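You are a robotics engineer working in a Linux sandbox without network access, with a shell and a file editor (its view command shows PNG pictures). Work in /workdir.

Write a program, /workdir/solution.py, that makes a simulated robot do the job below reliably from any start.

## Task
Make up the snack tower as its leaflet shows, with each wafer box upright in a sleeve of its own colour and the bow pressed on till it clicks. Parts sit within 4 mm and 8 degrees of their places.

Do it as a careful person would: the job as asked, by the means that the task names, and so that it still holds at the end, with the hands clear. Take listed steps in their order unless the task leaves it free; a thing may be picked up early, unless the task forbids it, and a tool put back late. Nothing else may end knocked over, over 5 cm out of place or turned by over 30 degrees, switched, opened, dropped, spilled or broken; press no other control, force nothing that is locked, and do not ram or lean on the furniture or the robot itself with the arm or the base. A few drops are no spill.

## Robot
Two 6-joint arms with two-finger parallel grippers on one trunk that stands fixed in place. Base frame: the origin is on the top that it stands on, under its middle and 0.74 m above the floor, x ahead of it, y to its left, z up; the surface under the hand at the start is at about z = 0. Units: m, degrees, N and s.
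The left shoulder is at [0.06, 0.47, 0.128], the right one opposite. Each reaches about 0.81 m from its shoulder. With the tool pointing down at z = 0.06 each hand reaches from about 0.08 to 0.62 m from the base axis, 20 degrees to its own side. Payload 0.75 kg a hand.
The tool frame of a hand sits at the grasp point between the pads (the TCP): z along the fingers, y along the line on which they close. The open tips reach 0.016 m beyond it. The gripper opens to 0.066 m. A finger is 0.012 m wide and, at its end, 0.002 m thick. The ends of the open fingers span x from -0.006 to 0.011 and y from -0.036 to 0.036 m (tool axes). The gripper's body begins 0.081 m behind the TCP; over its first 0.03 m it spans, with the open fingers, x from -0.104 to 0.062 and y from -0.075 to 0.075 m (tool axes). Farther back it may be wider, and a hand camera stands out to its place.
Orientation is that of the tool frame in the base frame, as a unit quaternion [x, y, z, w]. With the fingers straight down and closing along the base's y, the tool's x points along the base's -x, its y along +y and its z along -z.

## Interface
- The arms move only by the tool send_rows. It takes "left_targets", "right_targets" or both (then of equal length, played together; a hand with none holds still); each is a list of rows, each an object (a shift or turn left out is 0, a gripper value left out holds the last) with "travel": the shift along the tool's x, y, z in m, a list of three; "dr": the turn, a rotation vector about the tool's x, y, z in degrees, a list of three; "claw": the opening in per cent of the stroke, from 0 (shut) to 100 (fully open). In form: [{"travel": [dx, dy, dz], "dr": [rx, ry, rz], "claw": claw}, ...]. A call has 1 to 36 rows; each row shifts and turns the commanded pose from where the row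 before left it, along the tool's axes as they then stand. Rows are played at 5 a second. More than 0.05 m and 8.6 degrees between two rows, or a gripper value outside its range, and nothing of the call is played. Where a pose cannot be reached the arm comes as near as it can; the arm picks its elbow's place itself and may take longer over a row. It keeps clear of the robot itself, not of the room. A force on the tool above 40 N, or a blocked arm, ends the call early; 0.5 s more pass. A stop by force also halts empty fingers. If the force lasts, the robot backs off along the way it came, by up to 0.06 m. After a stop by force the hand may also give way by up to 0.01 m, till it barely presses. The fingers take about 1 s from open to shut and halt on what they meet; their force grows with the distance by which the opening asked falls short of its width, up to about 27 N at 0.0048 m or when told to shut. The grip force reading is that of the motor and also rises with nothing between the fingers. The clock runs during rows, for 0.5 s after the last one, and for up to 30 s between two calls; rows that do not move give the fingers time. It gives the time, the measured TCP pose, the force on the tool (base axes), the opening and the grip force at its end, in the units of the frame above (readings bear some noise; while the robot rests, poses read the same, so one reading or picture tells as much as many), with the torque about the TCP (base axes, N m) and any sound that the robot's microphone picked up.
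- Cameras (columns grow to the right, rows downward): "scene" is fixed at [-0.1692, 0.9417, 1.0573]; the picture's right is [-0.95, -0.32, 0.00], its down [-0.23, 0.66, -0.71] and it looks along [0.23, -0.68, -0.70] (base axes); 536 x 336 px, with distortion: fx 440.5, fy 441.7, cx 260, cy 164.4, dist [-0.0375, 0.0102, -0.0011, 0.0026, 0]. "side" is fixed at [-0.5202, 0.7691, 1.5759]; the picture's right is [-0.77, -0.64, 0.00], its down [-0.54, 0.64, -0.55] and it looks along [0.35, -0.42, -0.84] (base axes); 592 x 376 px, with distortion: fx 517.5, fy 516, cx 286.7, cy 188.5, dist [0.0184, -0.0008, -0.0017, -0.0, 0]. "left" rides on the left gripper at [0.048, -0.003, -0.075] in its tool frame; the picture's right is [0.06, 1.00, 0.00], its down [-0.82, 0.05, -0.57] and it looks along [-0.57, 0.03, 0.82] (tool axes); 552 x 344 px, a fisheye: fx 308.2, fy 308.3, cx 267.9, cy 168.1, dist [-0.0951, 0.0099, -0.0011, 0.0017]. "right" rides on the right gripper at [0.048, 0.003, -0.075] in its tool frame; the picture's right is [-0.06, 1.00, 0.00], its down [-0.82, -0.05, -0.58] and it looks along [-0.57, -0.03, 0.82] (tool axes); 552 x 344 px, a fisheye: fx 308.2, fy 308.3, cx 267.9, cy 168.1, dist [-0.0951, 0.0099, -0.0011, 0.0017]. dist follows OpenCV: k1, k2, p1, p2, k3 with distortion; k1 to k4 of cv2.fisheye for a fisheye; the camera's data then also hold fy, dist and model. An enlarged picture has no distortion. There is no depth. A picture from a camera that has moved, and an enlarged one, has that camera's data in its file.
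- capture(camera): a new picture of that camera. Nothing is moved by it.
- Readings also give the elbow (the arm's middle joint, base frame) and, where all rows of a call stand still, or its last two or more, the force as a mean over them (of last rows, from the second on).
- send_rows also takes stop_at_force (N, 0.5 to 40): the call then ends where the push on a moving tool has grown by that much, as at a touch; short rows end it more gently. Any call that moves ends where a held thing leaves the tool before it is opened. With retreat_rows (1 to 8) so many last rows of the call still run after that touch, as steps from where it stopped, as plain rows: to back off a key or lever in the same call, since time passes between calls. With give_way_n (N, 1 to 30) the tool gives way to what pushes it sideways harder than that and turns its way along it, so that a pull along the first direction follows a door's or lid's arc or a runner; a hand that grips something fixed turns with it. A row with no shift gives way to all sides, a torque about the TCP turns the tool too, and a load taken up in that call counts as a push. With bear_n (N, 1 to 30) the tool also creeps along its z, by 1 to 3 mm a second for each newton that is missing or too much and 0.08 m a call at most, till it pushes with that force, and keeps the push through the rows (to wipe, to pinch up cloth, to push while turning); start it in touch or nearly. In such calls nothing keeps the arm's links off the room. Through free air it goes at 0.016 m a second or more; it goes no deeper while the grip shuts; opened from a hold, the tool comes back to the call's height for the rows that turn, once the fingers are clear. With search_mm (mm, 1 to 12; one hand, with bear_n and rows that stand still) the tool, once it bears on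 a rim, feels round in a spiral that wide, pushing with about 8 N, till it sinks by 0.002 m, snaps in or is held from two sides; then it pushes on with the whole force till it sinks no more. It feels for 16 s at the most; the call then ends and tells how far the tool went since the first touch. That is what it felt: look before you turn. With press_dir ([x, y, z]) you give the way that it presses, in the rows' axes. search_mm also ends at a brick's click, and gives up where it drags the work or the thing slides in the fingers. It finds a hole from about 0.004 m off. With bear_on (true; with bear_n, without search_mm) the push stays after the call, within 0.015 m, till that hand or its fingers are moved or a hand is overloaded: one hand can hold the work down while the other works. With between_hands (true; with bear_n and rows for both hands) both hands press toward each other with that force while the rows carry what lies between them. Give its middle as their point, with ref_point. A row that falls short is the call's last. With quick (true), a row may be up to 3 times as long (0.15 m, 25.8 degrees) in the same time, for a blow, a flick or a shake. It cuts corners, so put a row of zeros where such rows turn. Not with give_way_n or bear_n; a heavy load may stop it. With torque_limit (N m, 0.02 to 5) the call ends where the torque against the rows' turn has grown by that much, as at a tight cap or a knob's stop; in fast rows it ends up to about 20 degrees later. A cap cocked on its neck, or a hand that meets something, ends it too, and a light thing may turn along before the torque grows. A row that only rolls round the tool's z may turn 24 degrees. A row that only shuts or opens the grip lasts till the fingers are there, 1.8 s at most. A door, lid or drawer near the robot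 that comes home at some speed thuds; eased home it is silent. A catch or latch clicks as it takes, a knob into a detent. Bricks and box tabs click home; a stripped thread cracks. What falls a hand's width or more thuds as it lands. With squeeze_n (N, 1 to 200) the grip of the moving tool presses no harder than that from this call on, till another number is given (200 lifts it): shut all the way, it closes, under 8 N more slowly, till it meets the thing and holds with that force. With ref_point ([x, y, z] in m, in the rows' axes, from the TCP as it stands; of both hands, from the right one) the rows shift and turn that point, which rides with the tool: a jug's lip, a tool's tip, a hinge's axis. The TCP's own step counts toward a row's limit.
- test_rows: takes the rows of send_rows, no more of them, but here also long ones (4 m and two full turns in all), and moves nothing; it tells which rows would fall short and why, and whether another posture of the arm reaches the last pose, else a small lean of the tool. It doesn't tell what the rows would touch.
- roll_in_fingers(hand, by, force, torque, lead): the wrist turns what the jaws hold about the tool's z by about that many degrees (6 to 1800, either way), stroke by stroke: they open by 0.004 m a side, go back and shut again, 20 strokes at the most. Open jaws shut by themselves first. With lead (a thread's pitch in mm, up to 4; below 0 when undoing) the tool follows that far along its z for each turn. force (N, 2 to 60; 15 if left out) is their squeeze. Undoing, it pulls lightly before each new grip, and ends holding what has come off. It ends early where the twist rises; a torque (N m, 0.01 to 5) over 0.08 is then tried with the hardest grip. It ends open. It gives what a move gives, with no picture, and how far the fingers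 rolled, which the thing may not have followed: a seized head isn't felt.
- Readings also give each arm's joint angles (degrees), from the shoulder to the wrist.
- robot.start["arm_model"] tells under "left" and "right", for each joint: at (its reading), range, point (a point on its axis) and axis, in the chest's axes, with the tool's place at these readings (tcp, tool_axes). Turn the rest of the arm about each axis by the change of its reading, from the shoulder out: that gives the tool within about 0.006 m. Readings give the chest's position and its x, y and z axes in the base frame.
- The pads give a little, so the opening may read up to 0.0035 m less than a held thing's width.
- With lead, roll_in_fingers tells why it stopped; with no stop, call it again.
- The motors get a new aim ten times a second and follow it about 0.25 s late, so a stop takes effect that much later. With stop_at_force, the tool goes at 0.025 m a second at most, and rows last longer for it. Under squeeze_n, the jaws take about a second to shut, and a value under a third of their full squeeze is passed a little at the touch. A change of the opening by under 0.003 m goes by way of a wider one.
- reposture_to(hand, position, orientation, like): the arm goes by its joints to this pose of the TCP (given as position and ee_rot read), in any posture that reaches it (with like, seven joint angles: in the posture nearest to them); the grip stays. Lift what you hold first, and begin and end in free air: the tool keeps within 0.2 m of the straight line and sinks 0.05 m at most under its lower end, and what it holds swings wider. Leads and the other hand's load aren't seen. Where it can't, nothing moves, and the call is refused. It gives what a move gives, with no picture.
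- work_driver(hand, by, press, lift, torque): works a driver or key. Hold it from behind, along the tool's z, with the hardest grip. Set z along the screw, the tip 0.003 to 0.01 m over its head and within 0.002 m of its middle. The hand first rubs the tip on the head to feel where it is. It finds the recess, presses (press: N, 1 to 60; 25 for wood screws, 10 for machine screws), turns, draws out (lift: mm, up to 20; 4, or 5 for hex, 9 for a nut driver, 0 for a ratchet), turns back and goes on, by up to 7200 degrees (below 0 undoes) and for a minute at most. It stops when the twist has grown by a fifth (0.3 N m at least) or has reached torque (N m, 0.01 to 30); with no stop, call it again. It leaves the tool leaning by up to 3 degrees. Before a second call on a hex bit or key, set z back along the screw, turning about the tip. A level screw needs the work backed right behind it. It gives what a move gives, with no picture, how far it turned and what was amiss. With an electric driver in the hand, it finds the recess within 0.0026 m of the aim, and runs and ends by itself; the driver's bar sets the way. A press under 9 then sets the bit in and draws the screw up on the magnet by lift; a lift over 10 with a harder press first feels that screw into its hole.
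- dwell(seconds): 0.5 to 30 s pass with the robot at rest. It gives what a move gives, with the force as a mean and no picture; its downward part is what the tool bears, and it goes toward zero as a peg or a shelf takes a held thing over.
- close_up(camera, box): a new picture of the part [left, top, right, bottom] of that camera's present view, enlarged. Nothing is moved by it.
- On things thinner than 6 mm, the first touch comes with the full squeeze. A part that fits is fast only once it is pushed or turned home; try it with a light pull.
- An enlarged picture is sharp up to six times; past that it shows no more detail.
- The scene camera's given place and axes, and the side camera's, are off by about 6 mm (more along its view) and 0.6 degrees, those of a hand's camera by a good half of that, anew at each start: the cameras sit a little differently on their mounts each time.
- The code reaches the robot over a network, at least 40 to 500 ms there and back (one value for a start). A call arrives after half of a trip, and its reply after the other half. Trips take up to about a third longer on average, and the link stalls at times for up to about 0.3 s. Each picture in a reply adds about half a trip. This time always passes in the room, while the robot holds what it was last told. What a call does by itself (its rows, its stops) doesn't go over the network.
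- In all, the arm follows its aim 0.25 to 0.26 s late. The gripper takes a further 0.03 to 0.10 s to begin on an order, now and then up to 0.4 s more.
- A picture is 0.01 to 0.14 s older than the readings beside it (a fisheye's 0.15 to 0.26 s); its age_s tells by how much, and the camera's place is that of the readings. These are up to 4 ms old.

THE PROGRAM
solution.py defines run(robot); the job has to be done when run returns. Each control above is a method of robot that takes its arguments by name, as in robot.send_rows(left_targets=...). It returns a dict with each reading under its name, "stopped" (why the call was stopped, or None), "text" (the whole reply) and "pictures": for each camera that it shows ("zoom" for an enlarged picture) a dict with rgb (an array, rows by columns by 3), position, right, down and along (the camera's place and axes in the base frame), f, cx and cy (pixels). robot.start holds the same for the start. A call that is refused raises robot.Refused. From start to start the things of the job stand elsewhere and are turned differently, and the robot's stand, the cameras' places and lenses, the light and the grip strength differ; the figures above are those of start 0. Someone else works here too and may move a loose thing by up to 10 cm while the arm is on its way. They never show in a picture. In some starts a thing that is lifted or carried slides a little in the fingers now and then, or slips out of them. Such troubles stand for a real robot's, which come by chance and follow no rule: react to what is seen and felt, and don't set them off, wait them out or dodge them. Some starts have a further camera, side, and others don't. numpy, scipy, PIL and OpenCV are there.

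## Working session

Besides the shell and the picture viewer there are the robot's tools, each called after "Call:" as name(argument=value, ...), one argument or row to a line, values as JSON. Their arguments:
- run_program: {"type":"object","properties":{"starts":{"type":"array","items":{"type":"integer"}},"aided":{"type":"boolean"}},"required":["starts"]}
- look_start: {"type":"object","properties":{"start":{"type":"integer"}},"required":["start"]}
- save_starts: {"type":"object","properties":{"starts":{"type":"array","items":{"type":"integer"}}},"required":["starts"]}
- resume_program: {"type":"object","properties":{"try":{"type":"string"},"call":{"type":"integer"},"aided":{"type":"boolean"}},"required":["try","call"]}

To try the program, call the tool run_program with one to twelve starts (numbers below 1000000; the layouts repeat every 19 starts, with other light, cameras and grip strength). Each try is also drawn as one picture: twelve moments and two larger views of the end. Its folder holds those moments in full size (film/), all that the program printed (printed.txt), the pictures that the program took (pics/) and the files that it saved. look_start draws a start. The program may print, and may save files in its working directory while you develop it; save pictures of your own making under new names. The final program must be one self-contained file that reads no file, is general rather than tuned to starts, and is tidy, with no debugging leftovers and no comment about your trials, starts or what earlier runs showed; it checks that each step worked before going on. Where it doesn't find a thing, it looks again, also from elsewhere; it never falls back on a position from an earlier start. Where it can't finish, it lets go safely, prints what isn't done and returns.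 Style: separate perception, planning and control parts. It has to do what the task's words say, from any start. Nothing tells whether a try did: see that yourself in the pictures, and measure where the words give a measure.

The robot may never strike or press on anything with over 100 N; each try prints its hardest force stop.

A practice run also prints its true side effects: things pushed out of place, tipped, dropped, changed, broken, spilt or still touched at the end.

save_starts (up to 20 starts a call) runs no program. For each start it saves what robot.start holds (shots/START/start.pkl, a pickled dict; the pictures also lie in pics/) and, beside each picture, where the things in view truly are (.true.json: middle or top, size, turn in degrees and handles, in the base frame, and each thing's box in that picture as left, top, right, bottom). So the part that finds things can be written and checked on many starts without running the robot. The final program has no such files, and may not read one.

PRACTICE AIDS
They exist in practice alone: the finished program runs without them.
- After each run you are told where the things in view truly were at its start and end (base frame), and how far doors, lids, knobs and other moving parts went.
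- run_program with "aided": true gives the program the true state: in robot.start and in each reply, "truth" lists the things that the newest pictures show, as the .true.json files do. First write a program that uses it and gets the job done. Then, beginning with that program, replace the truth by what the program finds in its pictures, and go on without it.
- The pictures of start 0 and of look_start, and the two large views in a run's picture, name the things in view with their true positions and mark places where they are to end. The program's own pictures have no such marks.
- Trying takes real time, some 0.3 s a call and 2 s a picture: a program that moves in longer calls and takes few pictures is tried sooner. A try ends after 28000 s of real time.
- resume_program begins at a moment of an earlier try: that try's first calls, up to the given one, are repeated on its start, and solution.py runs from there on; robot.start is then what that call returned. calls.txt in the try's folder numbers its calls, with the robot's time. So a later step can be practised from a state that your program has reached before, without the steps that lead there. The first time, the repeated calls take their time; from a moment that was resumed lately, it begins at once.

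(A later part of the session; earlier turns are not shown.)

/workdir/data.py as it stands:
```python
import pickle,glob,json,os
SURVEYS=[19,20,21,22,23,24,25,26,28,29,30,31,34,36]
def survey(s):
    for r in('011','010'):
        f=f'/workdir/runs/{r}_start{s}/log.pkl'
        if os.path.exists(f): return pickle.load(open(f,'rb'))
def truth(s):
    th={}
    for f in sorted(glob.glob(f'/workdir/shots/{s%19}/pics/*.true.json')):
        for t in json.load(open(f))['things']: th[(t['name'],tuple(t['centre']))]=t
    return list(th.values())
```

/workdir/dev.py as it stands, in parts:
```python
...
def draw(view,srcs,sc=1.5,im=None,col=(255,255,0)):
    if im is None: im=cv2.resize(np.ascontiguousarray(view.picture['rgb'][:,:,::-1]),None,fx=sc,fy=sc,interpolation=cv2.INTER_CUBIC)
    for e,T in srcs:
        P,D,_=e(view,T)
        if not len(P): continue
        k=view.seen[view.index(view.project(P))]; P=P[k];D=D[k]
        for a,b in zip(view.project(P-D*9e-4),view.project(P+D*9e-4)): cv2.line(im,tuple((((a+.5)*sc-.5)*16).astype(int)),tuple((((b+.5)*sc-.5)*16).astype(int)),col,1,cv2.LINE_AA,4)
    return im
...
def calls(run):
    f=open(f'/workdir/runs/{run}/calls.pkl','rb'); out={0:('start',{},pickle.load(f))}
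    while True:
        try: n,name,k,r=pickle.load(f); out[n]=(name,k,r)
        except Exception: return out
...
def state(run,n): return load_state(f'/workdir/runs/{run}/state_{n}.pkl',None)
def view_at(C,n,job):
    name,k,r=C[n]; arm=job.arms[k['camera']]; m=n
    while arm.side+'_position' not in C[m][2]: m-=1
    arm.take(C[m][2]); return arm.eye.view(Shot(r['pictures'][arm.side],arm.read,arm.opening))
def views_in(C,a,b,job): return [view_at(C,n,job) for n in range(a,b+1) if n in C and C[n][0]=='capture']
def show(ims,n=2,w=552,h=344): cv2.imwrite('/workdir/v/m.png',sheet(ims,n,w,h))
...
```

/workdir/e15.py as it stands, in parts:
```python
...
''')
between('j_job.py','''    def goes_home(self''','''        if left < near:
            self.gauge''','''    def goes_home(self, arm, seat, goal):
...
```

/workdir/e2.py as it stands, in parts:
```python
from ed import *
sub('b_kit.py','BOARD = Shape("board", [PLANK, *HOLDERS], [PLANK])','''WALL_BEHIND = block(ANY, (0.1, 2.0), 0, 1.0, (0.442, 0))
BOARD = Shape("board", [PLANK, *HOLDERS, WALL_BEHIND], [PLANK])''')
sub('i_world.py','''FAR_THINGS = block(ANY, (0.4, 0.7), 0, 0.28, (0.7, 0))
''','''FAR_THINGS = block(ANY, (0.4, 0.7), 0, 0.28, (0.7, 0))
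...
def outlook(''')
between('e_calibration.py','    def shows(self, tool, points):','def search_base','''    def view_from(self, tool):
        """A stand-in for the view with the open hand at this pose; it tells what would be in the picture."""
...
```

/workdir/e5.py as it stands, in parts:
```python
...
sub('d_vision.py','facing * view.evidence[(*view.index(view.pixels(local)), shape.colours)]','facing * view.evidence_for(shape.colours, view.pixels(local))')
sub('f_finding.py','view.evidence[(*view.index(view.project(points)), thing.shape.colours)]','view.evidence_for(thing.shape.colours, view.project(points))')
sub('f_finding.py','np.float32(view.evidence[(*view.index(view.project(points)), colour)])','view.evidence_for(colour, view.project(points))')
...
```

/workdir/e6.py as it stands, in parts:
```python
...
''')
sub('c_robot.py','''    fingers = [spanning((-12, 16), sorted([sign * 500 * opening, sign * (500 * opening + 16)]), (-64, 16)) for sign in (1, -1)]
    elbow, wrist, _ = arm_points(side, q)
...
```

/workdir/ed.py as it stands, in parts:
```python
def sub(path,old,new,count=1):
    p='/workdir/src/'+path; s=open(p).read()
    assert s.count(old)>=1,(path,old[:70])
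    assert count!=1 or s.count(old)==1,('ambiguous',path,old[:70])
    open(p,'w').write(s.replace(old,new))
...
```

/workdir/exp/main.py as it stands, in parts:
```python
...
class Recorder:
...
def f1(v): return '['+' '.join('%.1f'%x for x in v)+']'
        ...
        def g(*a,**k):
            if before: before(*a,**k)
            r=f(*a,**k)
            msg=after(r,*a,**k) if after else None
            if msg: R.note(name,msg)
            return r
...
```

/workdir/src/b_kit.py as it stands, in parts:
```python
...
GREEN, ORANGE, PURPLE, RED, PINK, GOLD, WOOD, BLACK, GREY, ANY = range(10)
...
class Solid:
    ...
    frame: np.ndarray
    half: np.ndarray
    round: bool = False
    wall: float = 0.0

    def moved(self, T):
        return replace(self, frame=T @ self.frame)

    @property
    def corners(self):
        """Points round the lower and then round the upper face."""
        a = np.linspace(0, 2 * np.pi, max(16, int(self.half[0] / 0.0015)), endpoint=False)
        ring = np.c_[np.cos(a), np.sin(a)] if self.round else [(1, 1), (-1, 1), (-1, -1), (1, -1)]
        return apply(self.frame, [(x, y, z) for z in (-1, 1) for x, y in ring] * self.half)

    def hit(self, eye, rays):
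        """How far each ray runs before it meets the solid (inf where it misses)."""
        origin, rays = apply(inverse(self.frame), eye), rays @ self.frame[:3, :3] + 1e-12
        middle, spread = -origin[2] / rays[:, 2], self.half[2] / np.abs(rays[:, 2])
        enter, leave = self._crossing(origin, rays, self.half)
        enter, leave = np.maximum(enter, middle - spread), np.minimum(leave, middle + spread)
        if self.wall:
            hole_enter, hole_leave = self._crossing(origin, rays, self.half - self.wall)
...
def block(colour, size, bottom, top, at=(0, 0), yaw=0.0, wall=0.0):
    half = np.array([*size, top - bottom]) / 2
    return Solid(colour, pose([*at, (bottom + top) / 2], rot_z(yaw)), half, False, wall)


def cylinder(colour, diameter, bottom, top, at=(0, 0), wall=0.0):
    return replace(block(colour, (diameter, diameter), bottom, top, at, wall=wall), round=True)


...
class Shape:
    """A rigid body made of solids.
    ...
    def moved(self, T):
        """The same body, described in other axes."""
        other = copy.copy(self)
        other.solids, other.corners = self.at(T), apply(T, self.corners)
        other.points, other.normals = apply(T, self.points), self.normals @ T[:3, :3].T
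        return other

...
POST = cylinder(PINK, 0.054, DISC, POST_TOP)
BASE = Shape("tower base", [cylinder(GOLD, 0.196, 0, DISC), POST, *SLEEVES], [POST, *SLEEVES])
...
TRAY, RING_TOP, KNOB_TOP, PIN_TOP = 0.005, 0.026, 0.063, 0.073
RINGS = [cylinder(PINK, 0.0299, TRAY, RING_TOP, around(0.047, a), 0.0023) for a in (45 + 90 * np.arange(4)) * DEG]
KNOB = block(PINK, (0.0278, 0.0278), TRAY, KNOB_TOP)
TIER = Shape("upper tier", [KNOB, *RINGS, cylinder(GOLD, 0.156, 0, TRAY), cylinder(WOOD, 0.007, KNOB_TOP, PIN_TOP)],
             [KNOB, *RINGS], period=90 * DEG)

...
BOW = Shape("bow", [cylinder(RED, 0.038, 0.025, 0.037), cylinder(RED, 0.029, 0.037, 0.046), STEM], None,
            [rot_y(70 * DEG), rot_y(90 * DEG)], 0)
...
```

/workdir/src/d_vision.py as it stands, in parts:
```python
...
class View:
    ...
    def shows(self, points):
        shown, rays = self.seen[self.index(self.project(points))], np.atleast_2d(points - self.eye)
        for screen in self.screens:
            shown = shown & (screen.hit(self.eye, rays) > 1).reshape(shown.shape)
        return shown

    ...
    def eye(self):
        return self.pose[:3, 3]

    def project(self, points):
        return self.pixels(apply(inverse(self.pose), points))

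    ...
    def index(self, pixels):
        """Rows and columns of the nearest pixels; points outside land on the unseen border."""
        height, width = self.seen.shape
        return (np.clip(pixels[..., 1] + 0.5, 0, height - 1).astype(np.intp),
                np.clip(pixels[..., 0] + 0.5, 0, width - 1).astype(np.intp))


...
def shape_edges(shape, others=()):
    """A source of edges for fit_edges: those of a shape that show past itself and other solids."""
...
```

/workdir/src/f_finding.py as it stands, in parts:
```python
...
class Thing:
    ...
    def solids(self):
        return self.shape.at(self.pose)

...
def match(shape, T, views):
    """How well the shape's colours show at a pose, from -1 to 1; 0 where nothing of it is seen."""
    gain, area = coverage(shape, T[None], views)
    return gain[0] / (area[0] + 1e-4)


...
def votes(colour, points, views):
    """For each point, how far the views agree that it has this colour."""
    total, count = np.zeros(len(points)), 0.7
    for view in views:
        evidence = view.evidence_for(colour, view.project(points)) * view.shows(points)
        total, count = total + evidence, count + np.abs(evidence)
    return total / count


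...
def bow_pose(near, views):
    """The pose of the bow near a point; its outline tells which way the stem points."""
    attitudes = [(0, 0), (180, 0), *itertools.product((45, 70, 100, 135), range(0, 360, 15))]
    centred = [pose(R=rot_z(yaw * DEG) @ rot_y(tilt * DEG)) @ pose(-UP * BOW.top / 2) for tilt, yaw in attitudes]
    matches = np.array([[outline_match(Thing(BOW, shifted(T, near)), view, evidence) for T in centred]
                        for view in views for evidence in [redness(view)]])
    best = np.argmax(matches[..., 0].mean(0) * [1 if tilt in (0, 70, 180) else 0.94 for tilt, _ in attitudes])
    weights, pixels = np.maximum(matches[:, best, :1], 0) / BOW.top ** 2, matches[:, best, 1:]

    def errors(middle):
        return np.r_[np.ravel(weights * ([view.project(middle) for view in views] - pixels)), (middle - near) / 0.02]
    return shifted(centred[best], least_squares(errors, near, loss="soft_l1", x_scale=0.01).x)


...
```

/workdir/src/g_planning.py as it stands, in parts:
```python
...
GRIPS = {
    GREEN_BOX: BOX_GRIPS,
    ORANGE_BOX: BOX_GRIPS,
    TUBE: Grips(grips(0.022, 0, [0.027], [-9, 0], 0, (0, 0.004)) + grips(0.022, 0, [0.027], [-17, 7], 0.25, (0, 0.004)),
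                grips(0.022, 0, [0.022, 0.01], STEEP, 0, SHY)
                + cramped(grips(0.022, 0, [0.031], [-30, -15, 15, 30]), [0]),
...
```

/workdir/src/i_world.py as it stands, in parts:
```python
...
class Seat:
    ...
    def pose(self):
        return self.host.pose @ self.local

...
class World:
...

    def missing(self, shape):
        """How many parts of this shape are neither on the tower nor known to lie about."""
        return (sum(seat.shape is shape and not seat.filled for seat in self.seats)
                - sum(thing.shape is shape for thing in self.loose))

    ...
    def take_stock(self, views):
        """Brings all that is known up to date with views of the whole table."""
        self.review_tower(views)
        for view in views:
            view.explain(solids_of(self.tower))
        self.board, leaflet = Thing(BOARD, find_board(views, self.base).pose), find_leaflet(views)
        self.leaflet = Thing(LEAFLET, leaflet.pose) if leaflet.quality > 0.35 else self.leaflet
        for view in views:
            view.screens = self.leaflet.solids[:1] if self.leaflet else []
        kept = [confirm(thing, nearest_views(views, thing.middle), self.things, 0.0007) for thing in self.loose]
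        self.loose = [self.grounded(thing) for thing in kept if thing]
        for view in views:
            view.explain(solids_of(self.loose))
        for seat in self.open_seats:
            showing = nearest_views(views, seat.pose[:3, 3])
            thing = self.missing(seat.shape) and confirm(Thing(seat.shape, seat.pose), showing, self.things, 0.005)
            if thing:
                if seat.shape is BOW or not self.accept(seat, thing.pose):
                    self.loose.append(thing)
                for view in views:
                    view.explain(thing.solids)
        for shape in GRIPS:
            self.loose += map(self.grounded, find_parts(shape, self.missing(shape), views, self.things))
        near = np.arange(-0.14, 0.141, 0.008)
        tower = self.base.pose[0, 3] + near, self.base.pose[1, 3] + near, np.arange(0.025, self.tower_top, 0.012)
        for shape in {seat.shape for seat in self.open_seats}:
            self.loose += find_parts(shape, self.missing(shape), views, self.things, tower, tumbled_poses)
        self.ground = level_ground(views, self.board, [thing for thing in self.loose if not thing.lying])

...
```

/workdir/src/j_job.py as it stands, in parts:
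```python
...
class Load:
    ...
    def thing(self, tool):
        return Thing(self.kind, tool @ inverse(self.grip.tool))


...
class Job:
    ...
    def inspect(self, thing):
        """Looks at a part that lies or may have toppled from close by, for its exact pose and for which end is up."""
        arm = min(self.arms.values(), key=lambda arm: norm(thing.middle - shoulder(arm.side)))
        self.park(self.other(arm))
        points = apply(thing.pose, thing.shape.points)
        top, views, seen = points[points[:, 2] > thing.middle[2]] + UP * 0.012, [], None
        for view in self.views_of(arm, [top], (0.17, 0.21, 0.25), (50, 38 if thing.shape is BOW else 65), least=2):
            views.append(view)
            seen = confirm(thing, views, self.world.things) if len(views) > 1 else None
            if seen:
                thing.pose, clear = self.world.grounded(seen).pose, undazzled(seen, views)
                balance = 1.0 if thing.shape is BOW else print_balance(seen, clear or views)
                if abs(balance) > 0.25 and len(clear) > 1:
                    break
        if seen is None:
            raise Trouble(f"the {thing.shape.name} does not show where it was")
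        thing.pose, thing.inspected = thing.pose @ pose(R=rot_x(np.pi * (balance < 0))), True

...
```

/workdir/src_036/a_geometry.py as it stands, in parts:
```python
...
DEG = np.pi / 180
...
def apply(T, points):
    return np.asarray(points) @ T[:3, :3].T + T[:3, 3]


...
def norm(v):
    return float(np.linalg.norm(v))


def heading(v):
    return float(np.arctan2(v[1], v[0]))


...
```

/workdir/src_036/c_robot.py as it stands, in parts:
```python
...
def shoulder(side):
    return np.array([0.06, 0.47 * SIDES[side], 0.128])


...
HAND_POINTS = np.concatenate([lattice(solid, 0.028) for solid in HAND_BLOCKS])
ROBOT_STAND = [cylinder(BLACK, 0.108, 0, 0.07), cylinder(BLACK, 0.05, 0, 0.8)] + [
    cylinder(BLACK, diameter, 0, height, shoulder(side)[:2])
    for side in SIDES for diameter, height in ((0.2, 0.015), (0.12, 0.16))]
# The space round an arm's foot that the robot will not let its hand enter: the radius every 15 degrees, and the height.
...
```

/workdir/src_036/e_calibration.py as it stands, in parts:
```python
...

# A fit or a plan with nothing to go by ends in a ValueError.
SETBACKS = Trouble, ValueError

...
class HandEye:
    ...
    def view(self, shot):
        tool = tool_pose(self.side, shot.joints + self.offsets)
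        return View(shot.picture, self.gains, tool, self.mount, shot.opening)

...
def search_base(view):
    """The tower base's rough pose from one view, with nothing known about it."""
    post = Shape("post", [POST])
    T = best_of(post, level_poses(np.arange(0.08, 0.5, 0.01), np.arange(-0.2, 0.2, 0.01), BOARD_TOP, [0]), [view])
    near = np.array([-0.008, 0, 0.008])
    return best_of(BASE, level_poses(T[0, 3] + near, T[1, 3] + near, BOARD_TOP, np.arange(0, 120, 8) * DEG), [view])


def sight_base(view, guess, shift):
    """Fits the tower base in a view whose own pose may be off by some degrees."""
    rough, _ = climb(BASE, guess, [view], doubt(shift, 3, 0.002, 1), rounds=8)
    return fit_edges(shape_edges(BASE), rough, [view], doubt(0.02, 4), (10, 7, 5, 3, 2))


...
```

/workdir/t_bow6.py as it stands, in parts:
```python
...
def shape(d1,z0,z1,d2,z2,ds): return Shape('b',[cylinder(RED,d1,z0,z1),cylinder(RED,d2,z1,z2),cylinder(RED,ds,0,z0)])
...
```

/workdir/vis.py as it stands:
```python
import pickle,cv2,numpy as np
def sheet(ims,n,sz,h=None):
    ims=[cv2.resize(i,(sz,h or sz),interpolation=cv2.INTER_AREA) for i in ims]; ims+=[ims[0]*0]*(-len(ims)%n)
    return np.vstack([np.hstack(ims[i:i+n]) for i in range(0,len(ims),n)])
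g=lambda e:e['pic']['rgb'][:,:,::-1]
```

```bash
cd /workdir; export OMP_NUM_THREADS=1 OPENBLAS_NUM_THREADS=1; python3 - <<'E'
from ed import *
sub('f_finding.py','''itertools.product((45, 70, 100, 135), range''','''itertools.product((45, 70, 90, 110, 135, 157), range''')
sub('f_finding.py','''[1 if tilt in (0, 70, 180) else 0.94 for tilt, _ in attitudes]''','''[0.97 if tilt else 1 for tilt, _ in attitudes]''')
sub('f_finding.py','''    total, count = np.zeros(len(points)), 0.7''','''    total, count = np.full(len(points), -0.1), 0.7''')
sub('c_robot.py','''ROBOT_STAND = [cylinder(BLACK, 0.108, 0, 0.07), cylinder(BLACK, 0.05, 0, 0.8)] + [
    cylinder(BLACK, diameter, 0, height, shoulder(side)[:2])
    for side in SIDES for diameter, height in ((0.2, 0.015), (0.12, 0.16))]''','''MAST = [cylinder(BLACK, 0.108, 0, 0.07), cylinder(BLACK, 0.05, 0, 0.8)]
ROBOT_STAND = MAST + [cylinder(BLACK, diameter, 0, height, shoulder(side)[:2])
                      for side in SIDES for diameter, height in ((0.2, 0.015), (0.12, 0.16))]''')
sub('b_kit.py','''KNOB = block(PINK, (0.0278, 0.0278), TRAY, KNOB_TOP)
TIER = Shape("upper tier", [KNOB, *RINGS, cylinder(GOLD, 0.156, 0, TRAY), cylinder(WOOD, 0.007, KNOB_TOP, PIN_TOP)],
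             [KNOB, *RINGS], period=90 * DEG)''','''KNOB, PLATE = block(PINK, (0.0278, 0.0278), TRAY, KNOB_TOP), cylinder(GOLD, 0.156, 0, TRAY)
TIER = Shape("upper tier", [KNOB, *RINGS, PLATE, cylinder(WOOD, 0.007, KNOB_TOP, PIN_TOP)], [KNOB, *RINGS],
             period=90 * DEG)''')
sub('i_world.py','''            view.screens = self.leaflet.solids[:1] if self.leaflet else []
''','''            view.screens = self.screens
''')
sub('i_world.py','''    def missing(self, shape):''','''    @property
    def screens(self):
        """The big solids that hide loose parts from some sides."""
        card = self.leaflet.solids[:1] if self.leaflet else []
        return MAST + card + [PLATE.moved(self.tier.pose)] * self.tier_seat.filled

    def missing(self, shape):''')
sub('j_job.py','''                if abs(balance) > 0.25 and len(clear) > 1:''','''                if abs(balance) > 0.25 and len(clear) > (2 if thing.shape is BOW else 1):''')
E
grep -n "filled =" src/*.py; ls t_*.py; cat > t_stock.py <<'E'
# re-run take_stock on logged surveys and compare with the log
exec(open('/workdir/dev.py').read())
import re
for d in sorted(sum((glob.glob('/workdir/runs/%s*/calls.pkl'%a) for a in sys.argv[1:]),[])):
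    run=d.split('/')[-2]; C=calls(run); ns=sorted(int(f.split('_')[-1][:-4]) for f in glob.glob(f'/workdir/runs/{run}/state_*.pkl'))
    for l in open(f'/workdir/runs/{run}/log.txt'):
        if 'take_stock' not in l: continue
        n=int(l.split()[0][1:]); job=state(run,min([k for k in ns if k>=n],default=ns[-1])); w=job.world; old=w.loose; w.loose=[]
        vs=views_in(C,max(1,n-(101 if n<=ns[0] else 55)),n,job); t=time.time()
        if n<=ns[0] and len(vs)>24: vs=vs[0:7:2]+vs[7:-14]+vs[-14:-7:2]+vs[-7:]
        w.take_stock(vs)
        desc=lambda t:'%s%s%s'%(t.shape.name[:2],f1(t.middle*1e3),'L' if t.lying else '')
        same=lambda a,b:a.shape is b.shape and norm(a.middle-b.middle)<.012 and a.lying==b.lying
        print(run,n,len(vs),'%.0fs'%(time.time()-t),'log missing',re.search(r'missing (\[.*?\])',l).group(1),'now',[w.missing(s) for s in GRIPS],'lost',[desc(a) for a in old if not any(same(a,b) for b in w.loose)],'new',[desc(a) for a in w.loose if not any(same(a,b) for b in old)],flush=True)
E
(python3 t_stock.py 037 > ts1.txt 2>&1 &) ; python3 t_stock.py 036 035 > ts2.txt 2>&1; cat ts1.txt ts2.txt
```

```text
src/d_vision.py:60:    filled = ndimage.binary_fill_holes(mask)
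src/i_world.py:154:            seat.filled = seat.shape is BOW or open_match(thing, nearest_views(views, thing.middle), others) > -0.4
src/i_world.py:188:        seat.filled = distance < 0.005 and angle < 8 * DEG
src/j_job.py:417:        seat.filled = seat.shape is BOW
t_ab.py
t_ab2.py
t_ab3.py
t_ab4.py
t_aim.py
t_b.py
t_body.py
t_bow.py
t_bow2.py
t_bow3.py
t_bow4.py
t_bow5.py
t_bow6.py
t_cal.py
t_cal2.py
t_cal3.py
t_col.py
t_ctl.py
t_dims.py
t_find.py
t_glare.py
t_low.py
t_mem.py
t_open.py
t_plan.py
t_poses.py
t_route.py
t_side.py
t_side2.py
t_stock.py
t_sync.py
t_tier.py
t_track.py
037_start146 102 22 7s log missing [0, 0, 0, 0, 0] now [0, 0, 0, 0, 0] lost [] new []
Traceback (most recent call last):
  File "/workdir/t_stock.py", line 11, in <module>
    w.take_stock(vs)
    ~~~~~~~~~~~~^^^^
  File "/workdir/src/i_world.py", line 164, in take_stock
    view.screens = self.screens
                   ^^^^^^^^^^^^
  File "/workdir/src/i_world.py", line 92, in screens
    return MAST + card + [PLATE.moved(self.tier.pose)] * self.tier_seat.filled
                         ~~~~~~~~~~~~~~~~~~~~~~~~~~~~~~^~~~~~~~~~~~~~~~~~~~~~~
TypeError: can't multiply sequence by non-int of type 'numpy.bool'
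035_start146 102 22 7s log missing [0, 0, 0, 0, 0] now [0, 0, 0, 0, 0] lost [] new []
035_start153 98 21 7s log missing [0, 0, 0, 0, 0] now [0, 0, 0, 0, 0] lost [] new []
035_start155 102 22 8s log missing [0, 0, 0, 0, 0] now [0, 0, 0, 0, 0] lost [] new []
035_start159 96 20 8s log missing [0, 0, 0, 0, 0] now [0, 0, 0, 0, 0] lost [] new []
035_start160 96 20 7s log missing [0, 0, 0, 0, 0] now [0, 0, 0, 0, 0] lost [] new []
035_start160 417 18 5s log missing [0, 0, 0, 0, 0] now [0, 0, 0, 0, 0] lost [] new []
035_start162 102 22 7s log missing [0, 0, 0, 0, 0] now [0, 0, 0, 0, 0] lost [] new []
035_start162 446 18 4s log missing [0, 0, 0, 0, 0] now [0, 0, 0, 0, 0] lost [] new []
Traceback (most recent call last):
  File "/workdir/t_stock.py", line 11, in <module>
    w.take_stock(vs)
    ~~~~~~~~~~~~^^^^
  File "/workdir/src/i_world.py", line 164, in take_stock
    view.screens = self.screens
                   ^^^^^^^^^^^^
  File "/workdir/src/i_world.py", line 92, in screens
    return MAST + card + [PLATE.moved(self.tier.pose)] * self.tier_seat.filled
                         ~~~~~~~~~~~~~~~~~~~~~~~~~~~~~~^~~~~~~~~~~~~~~~~~~~~~~
TypeError: can't multiply sequence by non-int of type 'numpy.bool'
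```

```bash
cd /workdir; export OMP_NUM_THREADS=1 OPENBLAS_NUM_THREADS=1; python3 - <<'E'
from ed import *
sub('i_world.py','''[PLATE.moved(self.tier.pose)] * self.tier_seat.filled''','''([PLATE.moved(self.tier.pose)] if self.tier_seat.filled else [])''')
sub('e_calibration.py','''# A fit or a plan with nothing to go by ends in a ValueError.
SETBACKS = Trouble, ValueError''','''# Besides troubles: the errors in which a fit or a plan ends that has nothing to go by.
SETBACKS = Trouble, ValueError, IndexError, cv2.error''')
E
python3 t_stock.py 037 > ts1.txt 2>&1 & python3 t_stock.py 036 035 > ts2.txt 2>&1; wait; cat ts1.txt ts2.txt | grep -v "now \[0, 0, 0, 0, 0\] lost \[\] new \[\]"; cat ts1.txt ts2.txt | wc -l
```

```text
037_start23 417 18 7s log missing [0, 0, 0, 0, 0] now [0, 0, 1, 0, 0] lost ['tu[420.5 -64.6 47.0]', 'bo[91.5 176.0 23.2]L'] new ['bo[91.8 175.1 10.9]']
037_start31 230 18 6s log missing [0, 0, 0, 0, 1] now [0, 0, 0, 0, 0] lost [] new ['bo[0.8 102.7 18.9]L']
037_start31 284 18 6s log missing [0, 0, 0, 0, 1] now [0, 0, 0, 0, 0] lost [] new ['bo[-1.3 105.5 18.5]L']
035_start168 174 23 9s log missing [0, 0, 0, 0, 0] now [0, 0, 0, 0, 0] lost ['gr[403.6 -46.6 56.5]'] new ['gr[139.6 36.7 50.8]']
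036_start146 505 18 4s log missing [0, 0, 0, 0, 1] now [0, 0, 0, 0, 0] lost ['bo[518.6 221.1 19.9]L'] new ['bo[508.3 223.4 23.0]']
036_start146 559 18 4s log missing [0, 0, 0, 0, 0] now [0, 0, 0, 0, 0] lost ['bo[518.6 221.1 19.9]L'] new ['bo[515.3 222.0 23.0]']
036_start146 730 18 4s log missing [0, 0, 0, 0, 0] now [0, 0, 0, 0, 0] lost ['bo[505.8 222.1 27.6]L'] new ['bo[511.1 220.0 23.0]']
036_start146 819 18 5s log missing [0, 0, 0, 0, 1] now [0, 0, 0, 0, 0] lost ['bo[450.8 316.7 13.6]'] new ['bo[448.4 318.0 30.7]L']
036_start146 873 18 5s log missing [0, 0, 0, 0, 0] now [0, 0, 0, 0, 0] lost ['bo[450.8 316.7 13.6]'] new ['bo[450.6 317.1 23.6]L']
036_start146 986 18 4s log missing [0, 0, 0, 0, 0] now [0, 0, 0, 0, 0] lost ['bo[222.4 352.1 23.0]'] new ['bo[222.2 353.2 24.1]L']
036_start146 1102 18 4s log missing [0, 0, 0, 0, 0] now [0, 0, 0, 0, 0] lost ['bo[98.4 89.7 23.0]'] new ['bo[94.0 91.8 24.3]L']
44
```

```bash
cd /workdir; head -12 runs/035_start168/log.txt | cut -c1-200;  awk -F'[# ]' '$2>=695 && $2<=730' runs/035_start168/log.txt | cut -c1-260
```

```text
#86 t148 c6 PRINT Trying again: the right camera does not find the tower base. 
#174 t294 c12 calibrate ['[-0.3 0.1 0.0 1.5 -0.6 0.7]', '[0.3 -0.1 0.0 -0.6 -1.1 -0.1]']
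#174 t294 c13 review_tower q0.54 n2957 
#174 t294 c19 take_stock base [211.8 6.4 8.2] -175.8; gr[450.0 283.1 56.5] gr[91.7 203.5 9.1]L gr[403.6 -46.6 56.5] or[193.0 279.1 56.5] or[308.3 -129.4 56.5] or[391.6 56.6 56.5] tu[116.6 -238.2 11.8]
#174 t294 c19 next_move ==== right or[308.3 -129.4 56.5] w44 lean0 cost0.8 -> [269.9 -21.6 63.6] seat
#179 t311 c19 confirm or[308.3 -129.4 56.5] True q0.78 n62 [-0.8 -0.1 -1.1 -0.0 -0.2 -0.9]
#184 t316 c19 lower left -0.4 n3 F[0.4 1.0 2.6] op59.8 end [-0.8 -0.9]
#185 t318 c19 set_fingers 0.0 -> 43.1 F10.2
#187 t320 c19 find_held q0.89 n41 [-2.4 -0.1 -3.1 0.3 0.0 0.2] from [-1.1 0.0 -3.4 0.0 -0.2 0.0]
#190 t326 c19 sight_host q0.70 n188 [-1.1 -0.0 -0.2 0.1 -0.0 0.1]
#190 t326 c19 find_held q0.74 n44 [-2.4 -0.1 -3.2 0.2 0.1 0.1] from [-2.4 -0.1 -3.1 0.3 0.0 0.2]
#193 t329 c20 sight_host q0.77 n133 [-0.1 0.6 1.5 0.3 0.1 -0.1]
#697 t1040 c48 lower left 0.2 n7 F[1.2 -0.6 3.4] op37.8 end [-1.6 -1.4]
#700 t1044 c48 set_fingers 0.0 -> 20.8 F17.4
#702 t1046 c48 find_held q0.68 n29 [-1.5 -0.1 3.1 -0.1 -1.7 -0.0] from [-2.3 0.0 5.0 0.0 -1.1 0.0]
#705 t1053 c49 sight_host q0.35 n182 [-1.5 0.4 1.6 0.4 0.2 1.7] FAILED
#705 t1053 c49 find_held q0.79 n28 [-1.6 -0.1 3.1 -0.1 -1.9 -0.0] from [-1.5 -0.1 3.1 -0.1 -1.7 -0.0]
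#709 t1059 c49 sight_host q0.50 n212 [-0.6 1.1 0.3 -0.4 0.5 0.8]
#712 t1065 c50 sight_host q0.76 n180 [-0.8 0.7 -0.6 -0.4 -0.2 1.0]
#712 t1065 c50 find_held q0.68 n75 [-3.2 0.2 0.7 -0.2 -1.4 -0.0] from [-1.6 -0.1 3.1 -0.1 -1.9 -0.0]
#712 t1065 c56 PRINT Trying again: the right arm finds no free way. 
#715 t1077 c56 set_fingers 0.0 -> 20.8 F16.8
```

```bash
cd /workdir; export OMP_NUM_THREADS=1 OPENBLAS_NUM_THREADS=1; cat > t1.py <<'E'
exec(open('/workdir/dev.py').read())
run='035_start168'; C=calls(run); job=state(run,174); w=job.world
ns=[n for n in range(1,175) if C[n][0]=='capture' and C[n][1]['camera']=='right']; print(ns)
ims=[]
for n in ns[:7]+ns[13:15]:
    v=view_at(C,n,job); g=search_base(v); f=sight_base(v,g,.004); f2=sight_base(v,w.base.pose,.004)
    print(n,f1(g[:3,3]*1e3),'%.0f'%(heading(g[:,0])/DEG),'q%.2f n%d'%(f.quality,f.samples),'| q%.2f n%d'%(f2.quality,f2.samples),f1(f2.pose[:3,3]*1e3))
    ims.append(draw(v,[(shape_edges(BASE),w.base.pose)],1))
show(ims,3,460,287)
E
python3 t1.py
```

```text
[55, 58, 61, 64, 68, 71, 74, 77, 80, 84, 137, 140, 143, 146, 149, 152, 156, 160, 163, 166, 169, 172]
55 [92.0 48.0 9.0] 24 q0.19 n96 | q0.55 n349 [212.4 5.5 8.7]
58 [192.0 -112.0 9.0] 0 q0.13 n19 | q0.59 n96 [210.7 6.7 6.6]
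61 [162.0 52.0 9.0] 24 q0.35 n100 | q0.63 n115 [208.9 7.8 5.1]
64 [282.0 172.0 9.0] 0 q0.00 n0 | q0.69 n225 [213.0 9.9 8.3]
68 [252.0 122.0 9.0] 0 q0.00 n0 | q0.30 n19 [214.3 2.1 3.9]
71 [212.0 12.0 9.0] 64 q0.56 n361 | q0.57 n361 [211.2 8.7 8.5]
74 [262.0 2.0 9.0] 0 q0.09 n18 | q0.00 n0 [211.8 6.4 8.2]
146 [220.0 10.0 9.0] 64 q0.71 n403 | q0.71 n405 [211.3 5.8 9.0]
149 [220.0 18.0 9.0] 72 q0.68 n482 | q0.68 n484 [210.6 6.5 8.1]
```

View /workdir/v/m.png

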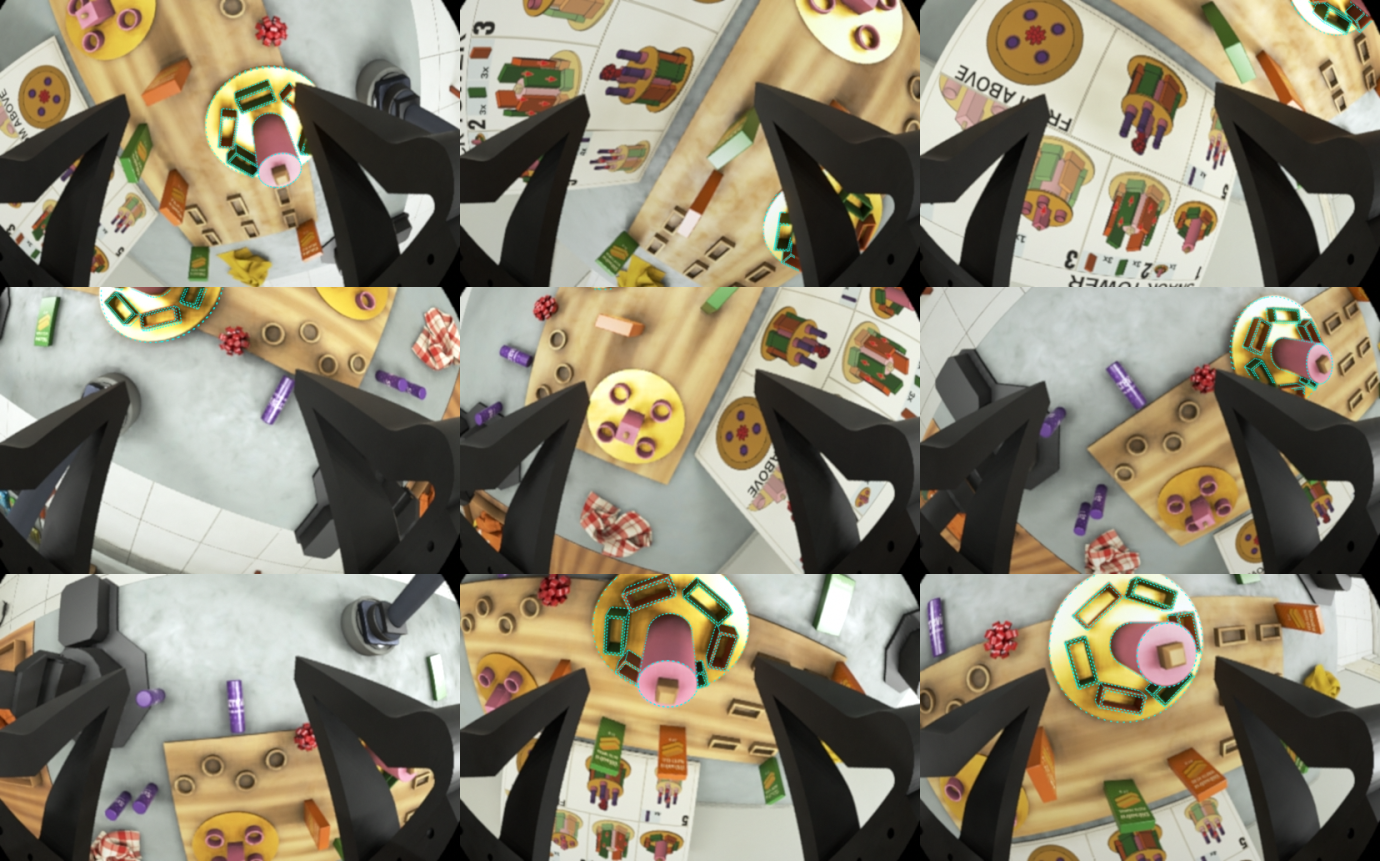

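```bash
cd /workdir; export OMP_NUM_THREADS=1 OPENBLAS_NUM_THREADS=1; cat > t1.py <<'E'
exec(open('/workdir/dev.py').read())
post=Shape('post',[POST])
for d in sorted(glob.glob('/workdir/runs/03[5-7]*/calls.pkl')):
    run=d.split('/')[-2]; C=calls(run); n0=min(int(f.split('_')[-1][:-4]) for f in glob.glob(f'/workdir/runs/{run}/state_*.pkl')); job=state(run,n0); w=job.world; s=run
    for side in SIDES:
        n=[n for n in range(1,n0) if C[n][0]=='capture' and C[n][1]['camera']==side][0]; v=view_at(C,n,job); T=w.base.pose
        P=apply(T,post.points); N=post.normals@T[:3,:3].T; k=(((v.eye-P)*N).sum(1)>0)&v.shows(P)
        rgb=np.clip(v.picture['rgb']*job.arms[side].eye.gains/255,0,1).astype(np.float32); hsv=cv2.cvtColor(rgb,cv2.COLOR_RGB2HSV)[v.index(v.project(P))]; top=N[:,2]>1e-9
        g=search_base(v); s+=' | err%3.0f m%.2f/%.2f top %s side %s'%(norm(g[:2,3]-T[:2,3])*1e3,match(post,T,[v]),match(BASE,T,[v]),f1(np.median(hsv[k&top],0)*[1,100,100]),f1(np.median(hsv[k&~top],0)*[1,100,100]))
    print(s)
E
python3 t1.py
```

```text
035_start146 | err  5 m0.72/0.59 top [339.4 43.4 49.5] side [345.8 45.8 50.6] | err 19 m0.43/0.47 top [189.2 45.3 50.4] side [349.5 44.9 51.7]
035_start153 | err 13 m0.73/0.67 top [343.4 45.2 53.8] side [348.6 45.0 48.7] | err 19 m0.45/0.44 top [345.4 44.8 31.5] side [347.1 44.2 33.8]
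035_start155 | err  7 m0.73/0.65 top [340.0 45.0 64.4] side [350.1 45.4 61.1] | err 17 m0.40/0.42 top [343.8 45.4 50.2] side [30.4 55.7 48.3]
035_start159 | err  6 m0.73/0.67 top [343.0 44.7 61.5] side [349.6 45.3 57.3] | err 17 m0.29/0.28 top [337.7 45.3 45.7] side [348.1 42.8 43.3]
035_start160 | err  7 m0.75/0.70 top [342.8 43.2 71.7] side [348.6 44.7 57.5] | err 15 m0.68/0.59 top [345.6 46.3 37.6] side [349.2 45.5 36.4]
035_start162 | err  8 m0.75/0.69 top [342.1 43.3 60.1] side [348.1 45.8 53.1] | err 13 m0.42/0.42 top [340.1 46.3 42.5] side [187.4 44.9 44.0]
035_start163 | err 12 m0.72/0.65 top [337.9 40.2 80.1] side [348.7 44.8 69.9] | err  7 m0.35/0.37 top [339.8 45.8 47.6] side [nan nan nan]
035_start165 | err  5 m0.69/0.56 top [337.6 41.7 43.6] side [346.8 45.0 47.5] | err  5 m0.60/0.58 top [340.4 48.0 43.1] side [349.7 45.7 45.0]
035_start166 | err 12 m0.60/0.55 top [341.7 44.9 56.2] side [348.7 45.3 55.8] | err 16 m0.52/0.50 top [343.7 46.5 46.2] side [349.1 44.0 49.9]
035_start168 | err  7 m0.40/0.47 top [332.6 45.0 72.6] side [351.2 44.7 73.2] | err127 m-0.20/-0.07 top [335.4 44.7 69.3] side [21.6 47.3 57.4]
036_start146 | err  6 m0.69/0.56 top [338.6 43.5 49.2] side [345.8 46.0 51.0] | err 16 m0.43/0.49 top [187.8 44.9 48.3] side [348.9 44.1 50.8]
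036_start165 | err 13 m0.66/0.54 top [340.7 44.1 44.9] side [346.6 45.2 47.8] | err  5 m0.60/0.58 top [335.3 46.6 40.4] side [350.3 46.7 45.6]
036_start184 | err  6 m0.75/0.62 top [341.7 42.1 47.3] side [346.8 44.8 50.5] | err  4 m0.70/0.64 top [337.7 45.2 42.5] side [347.5 45.3 43.9]
037_start146 | err  5 m0.67/0.55 top [339.3 44.4 49.2] side [346.6 45.7 51.4] | err  7 m0.51/0.53 top [188.3 44.6 50.4] side [349.0 44.3 51.7]
037_start19 | err  7 m0.35/0.46 top [29.4 43.4 66.2] side [350.4 45.1 60.8] | err  5 m0.55/0.57 top [348.6 46.3 51.8] side [347.7 44.3 60.6]
037_start21 | err 13 m0.83/0.69 top [340.6 40.3 74.5] side [347.8 44.7 53.8] | err 21 m0.50/0.40 top [345.1 45.4 42.6] side [42.8 48.0 50.0]
037_start23 | err  4 m0.66/0.63 top [346.3 47.3 60.5] side [350.3 47.2 54.6] | err 19 m0.47/0.47 top [337.6 38.6 63.0] side [348.2 46.9 49.0]
037_start24 | err  8 m0.68/0.65 top [343.7 44.7 56.5] side [346.6 45.2 60.7] | err 14 m0.63/0.59 top [42.3 46.0 39.3] side [348.5 44.7 39.7]
037_start28 | err  3 m0.57/0.50 top [342.2 37.7 76.0] side [347.8 45.5 51.3] | err  7 m0.68/0.51 top [348.2 45.2 45.7] side [nan nan nan]
037_start31 | err  9 m0.70/0.61 top [30.5 47.2 51.2] side [350.5 45.4 46.9] | err 10 m0.56/0.49 top [345.0 46.1 55.3] side [31.3 47.0 61.9]
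037_start54 | err  6 m0.58/0.60 top [345.2 45.1 45.4] side [350.8 45.6 42.3] | err  4 m0.57/0.52 top [343.6 45.7 54.4] side [351.9 46.2 42.9]
numpy/_core/fromnumeric.py:3860: RuntimeWarning: Mean of empty slice.
  return _methods._mean(a, axis=axis, dtype=dtype,
numpy/_core/_methods.py:136: RuntimeWarning: invalid value encountered in divide
  ret = um.true_divide(
```

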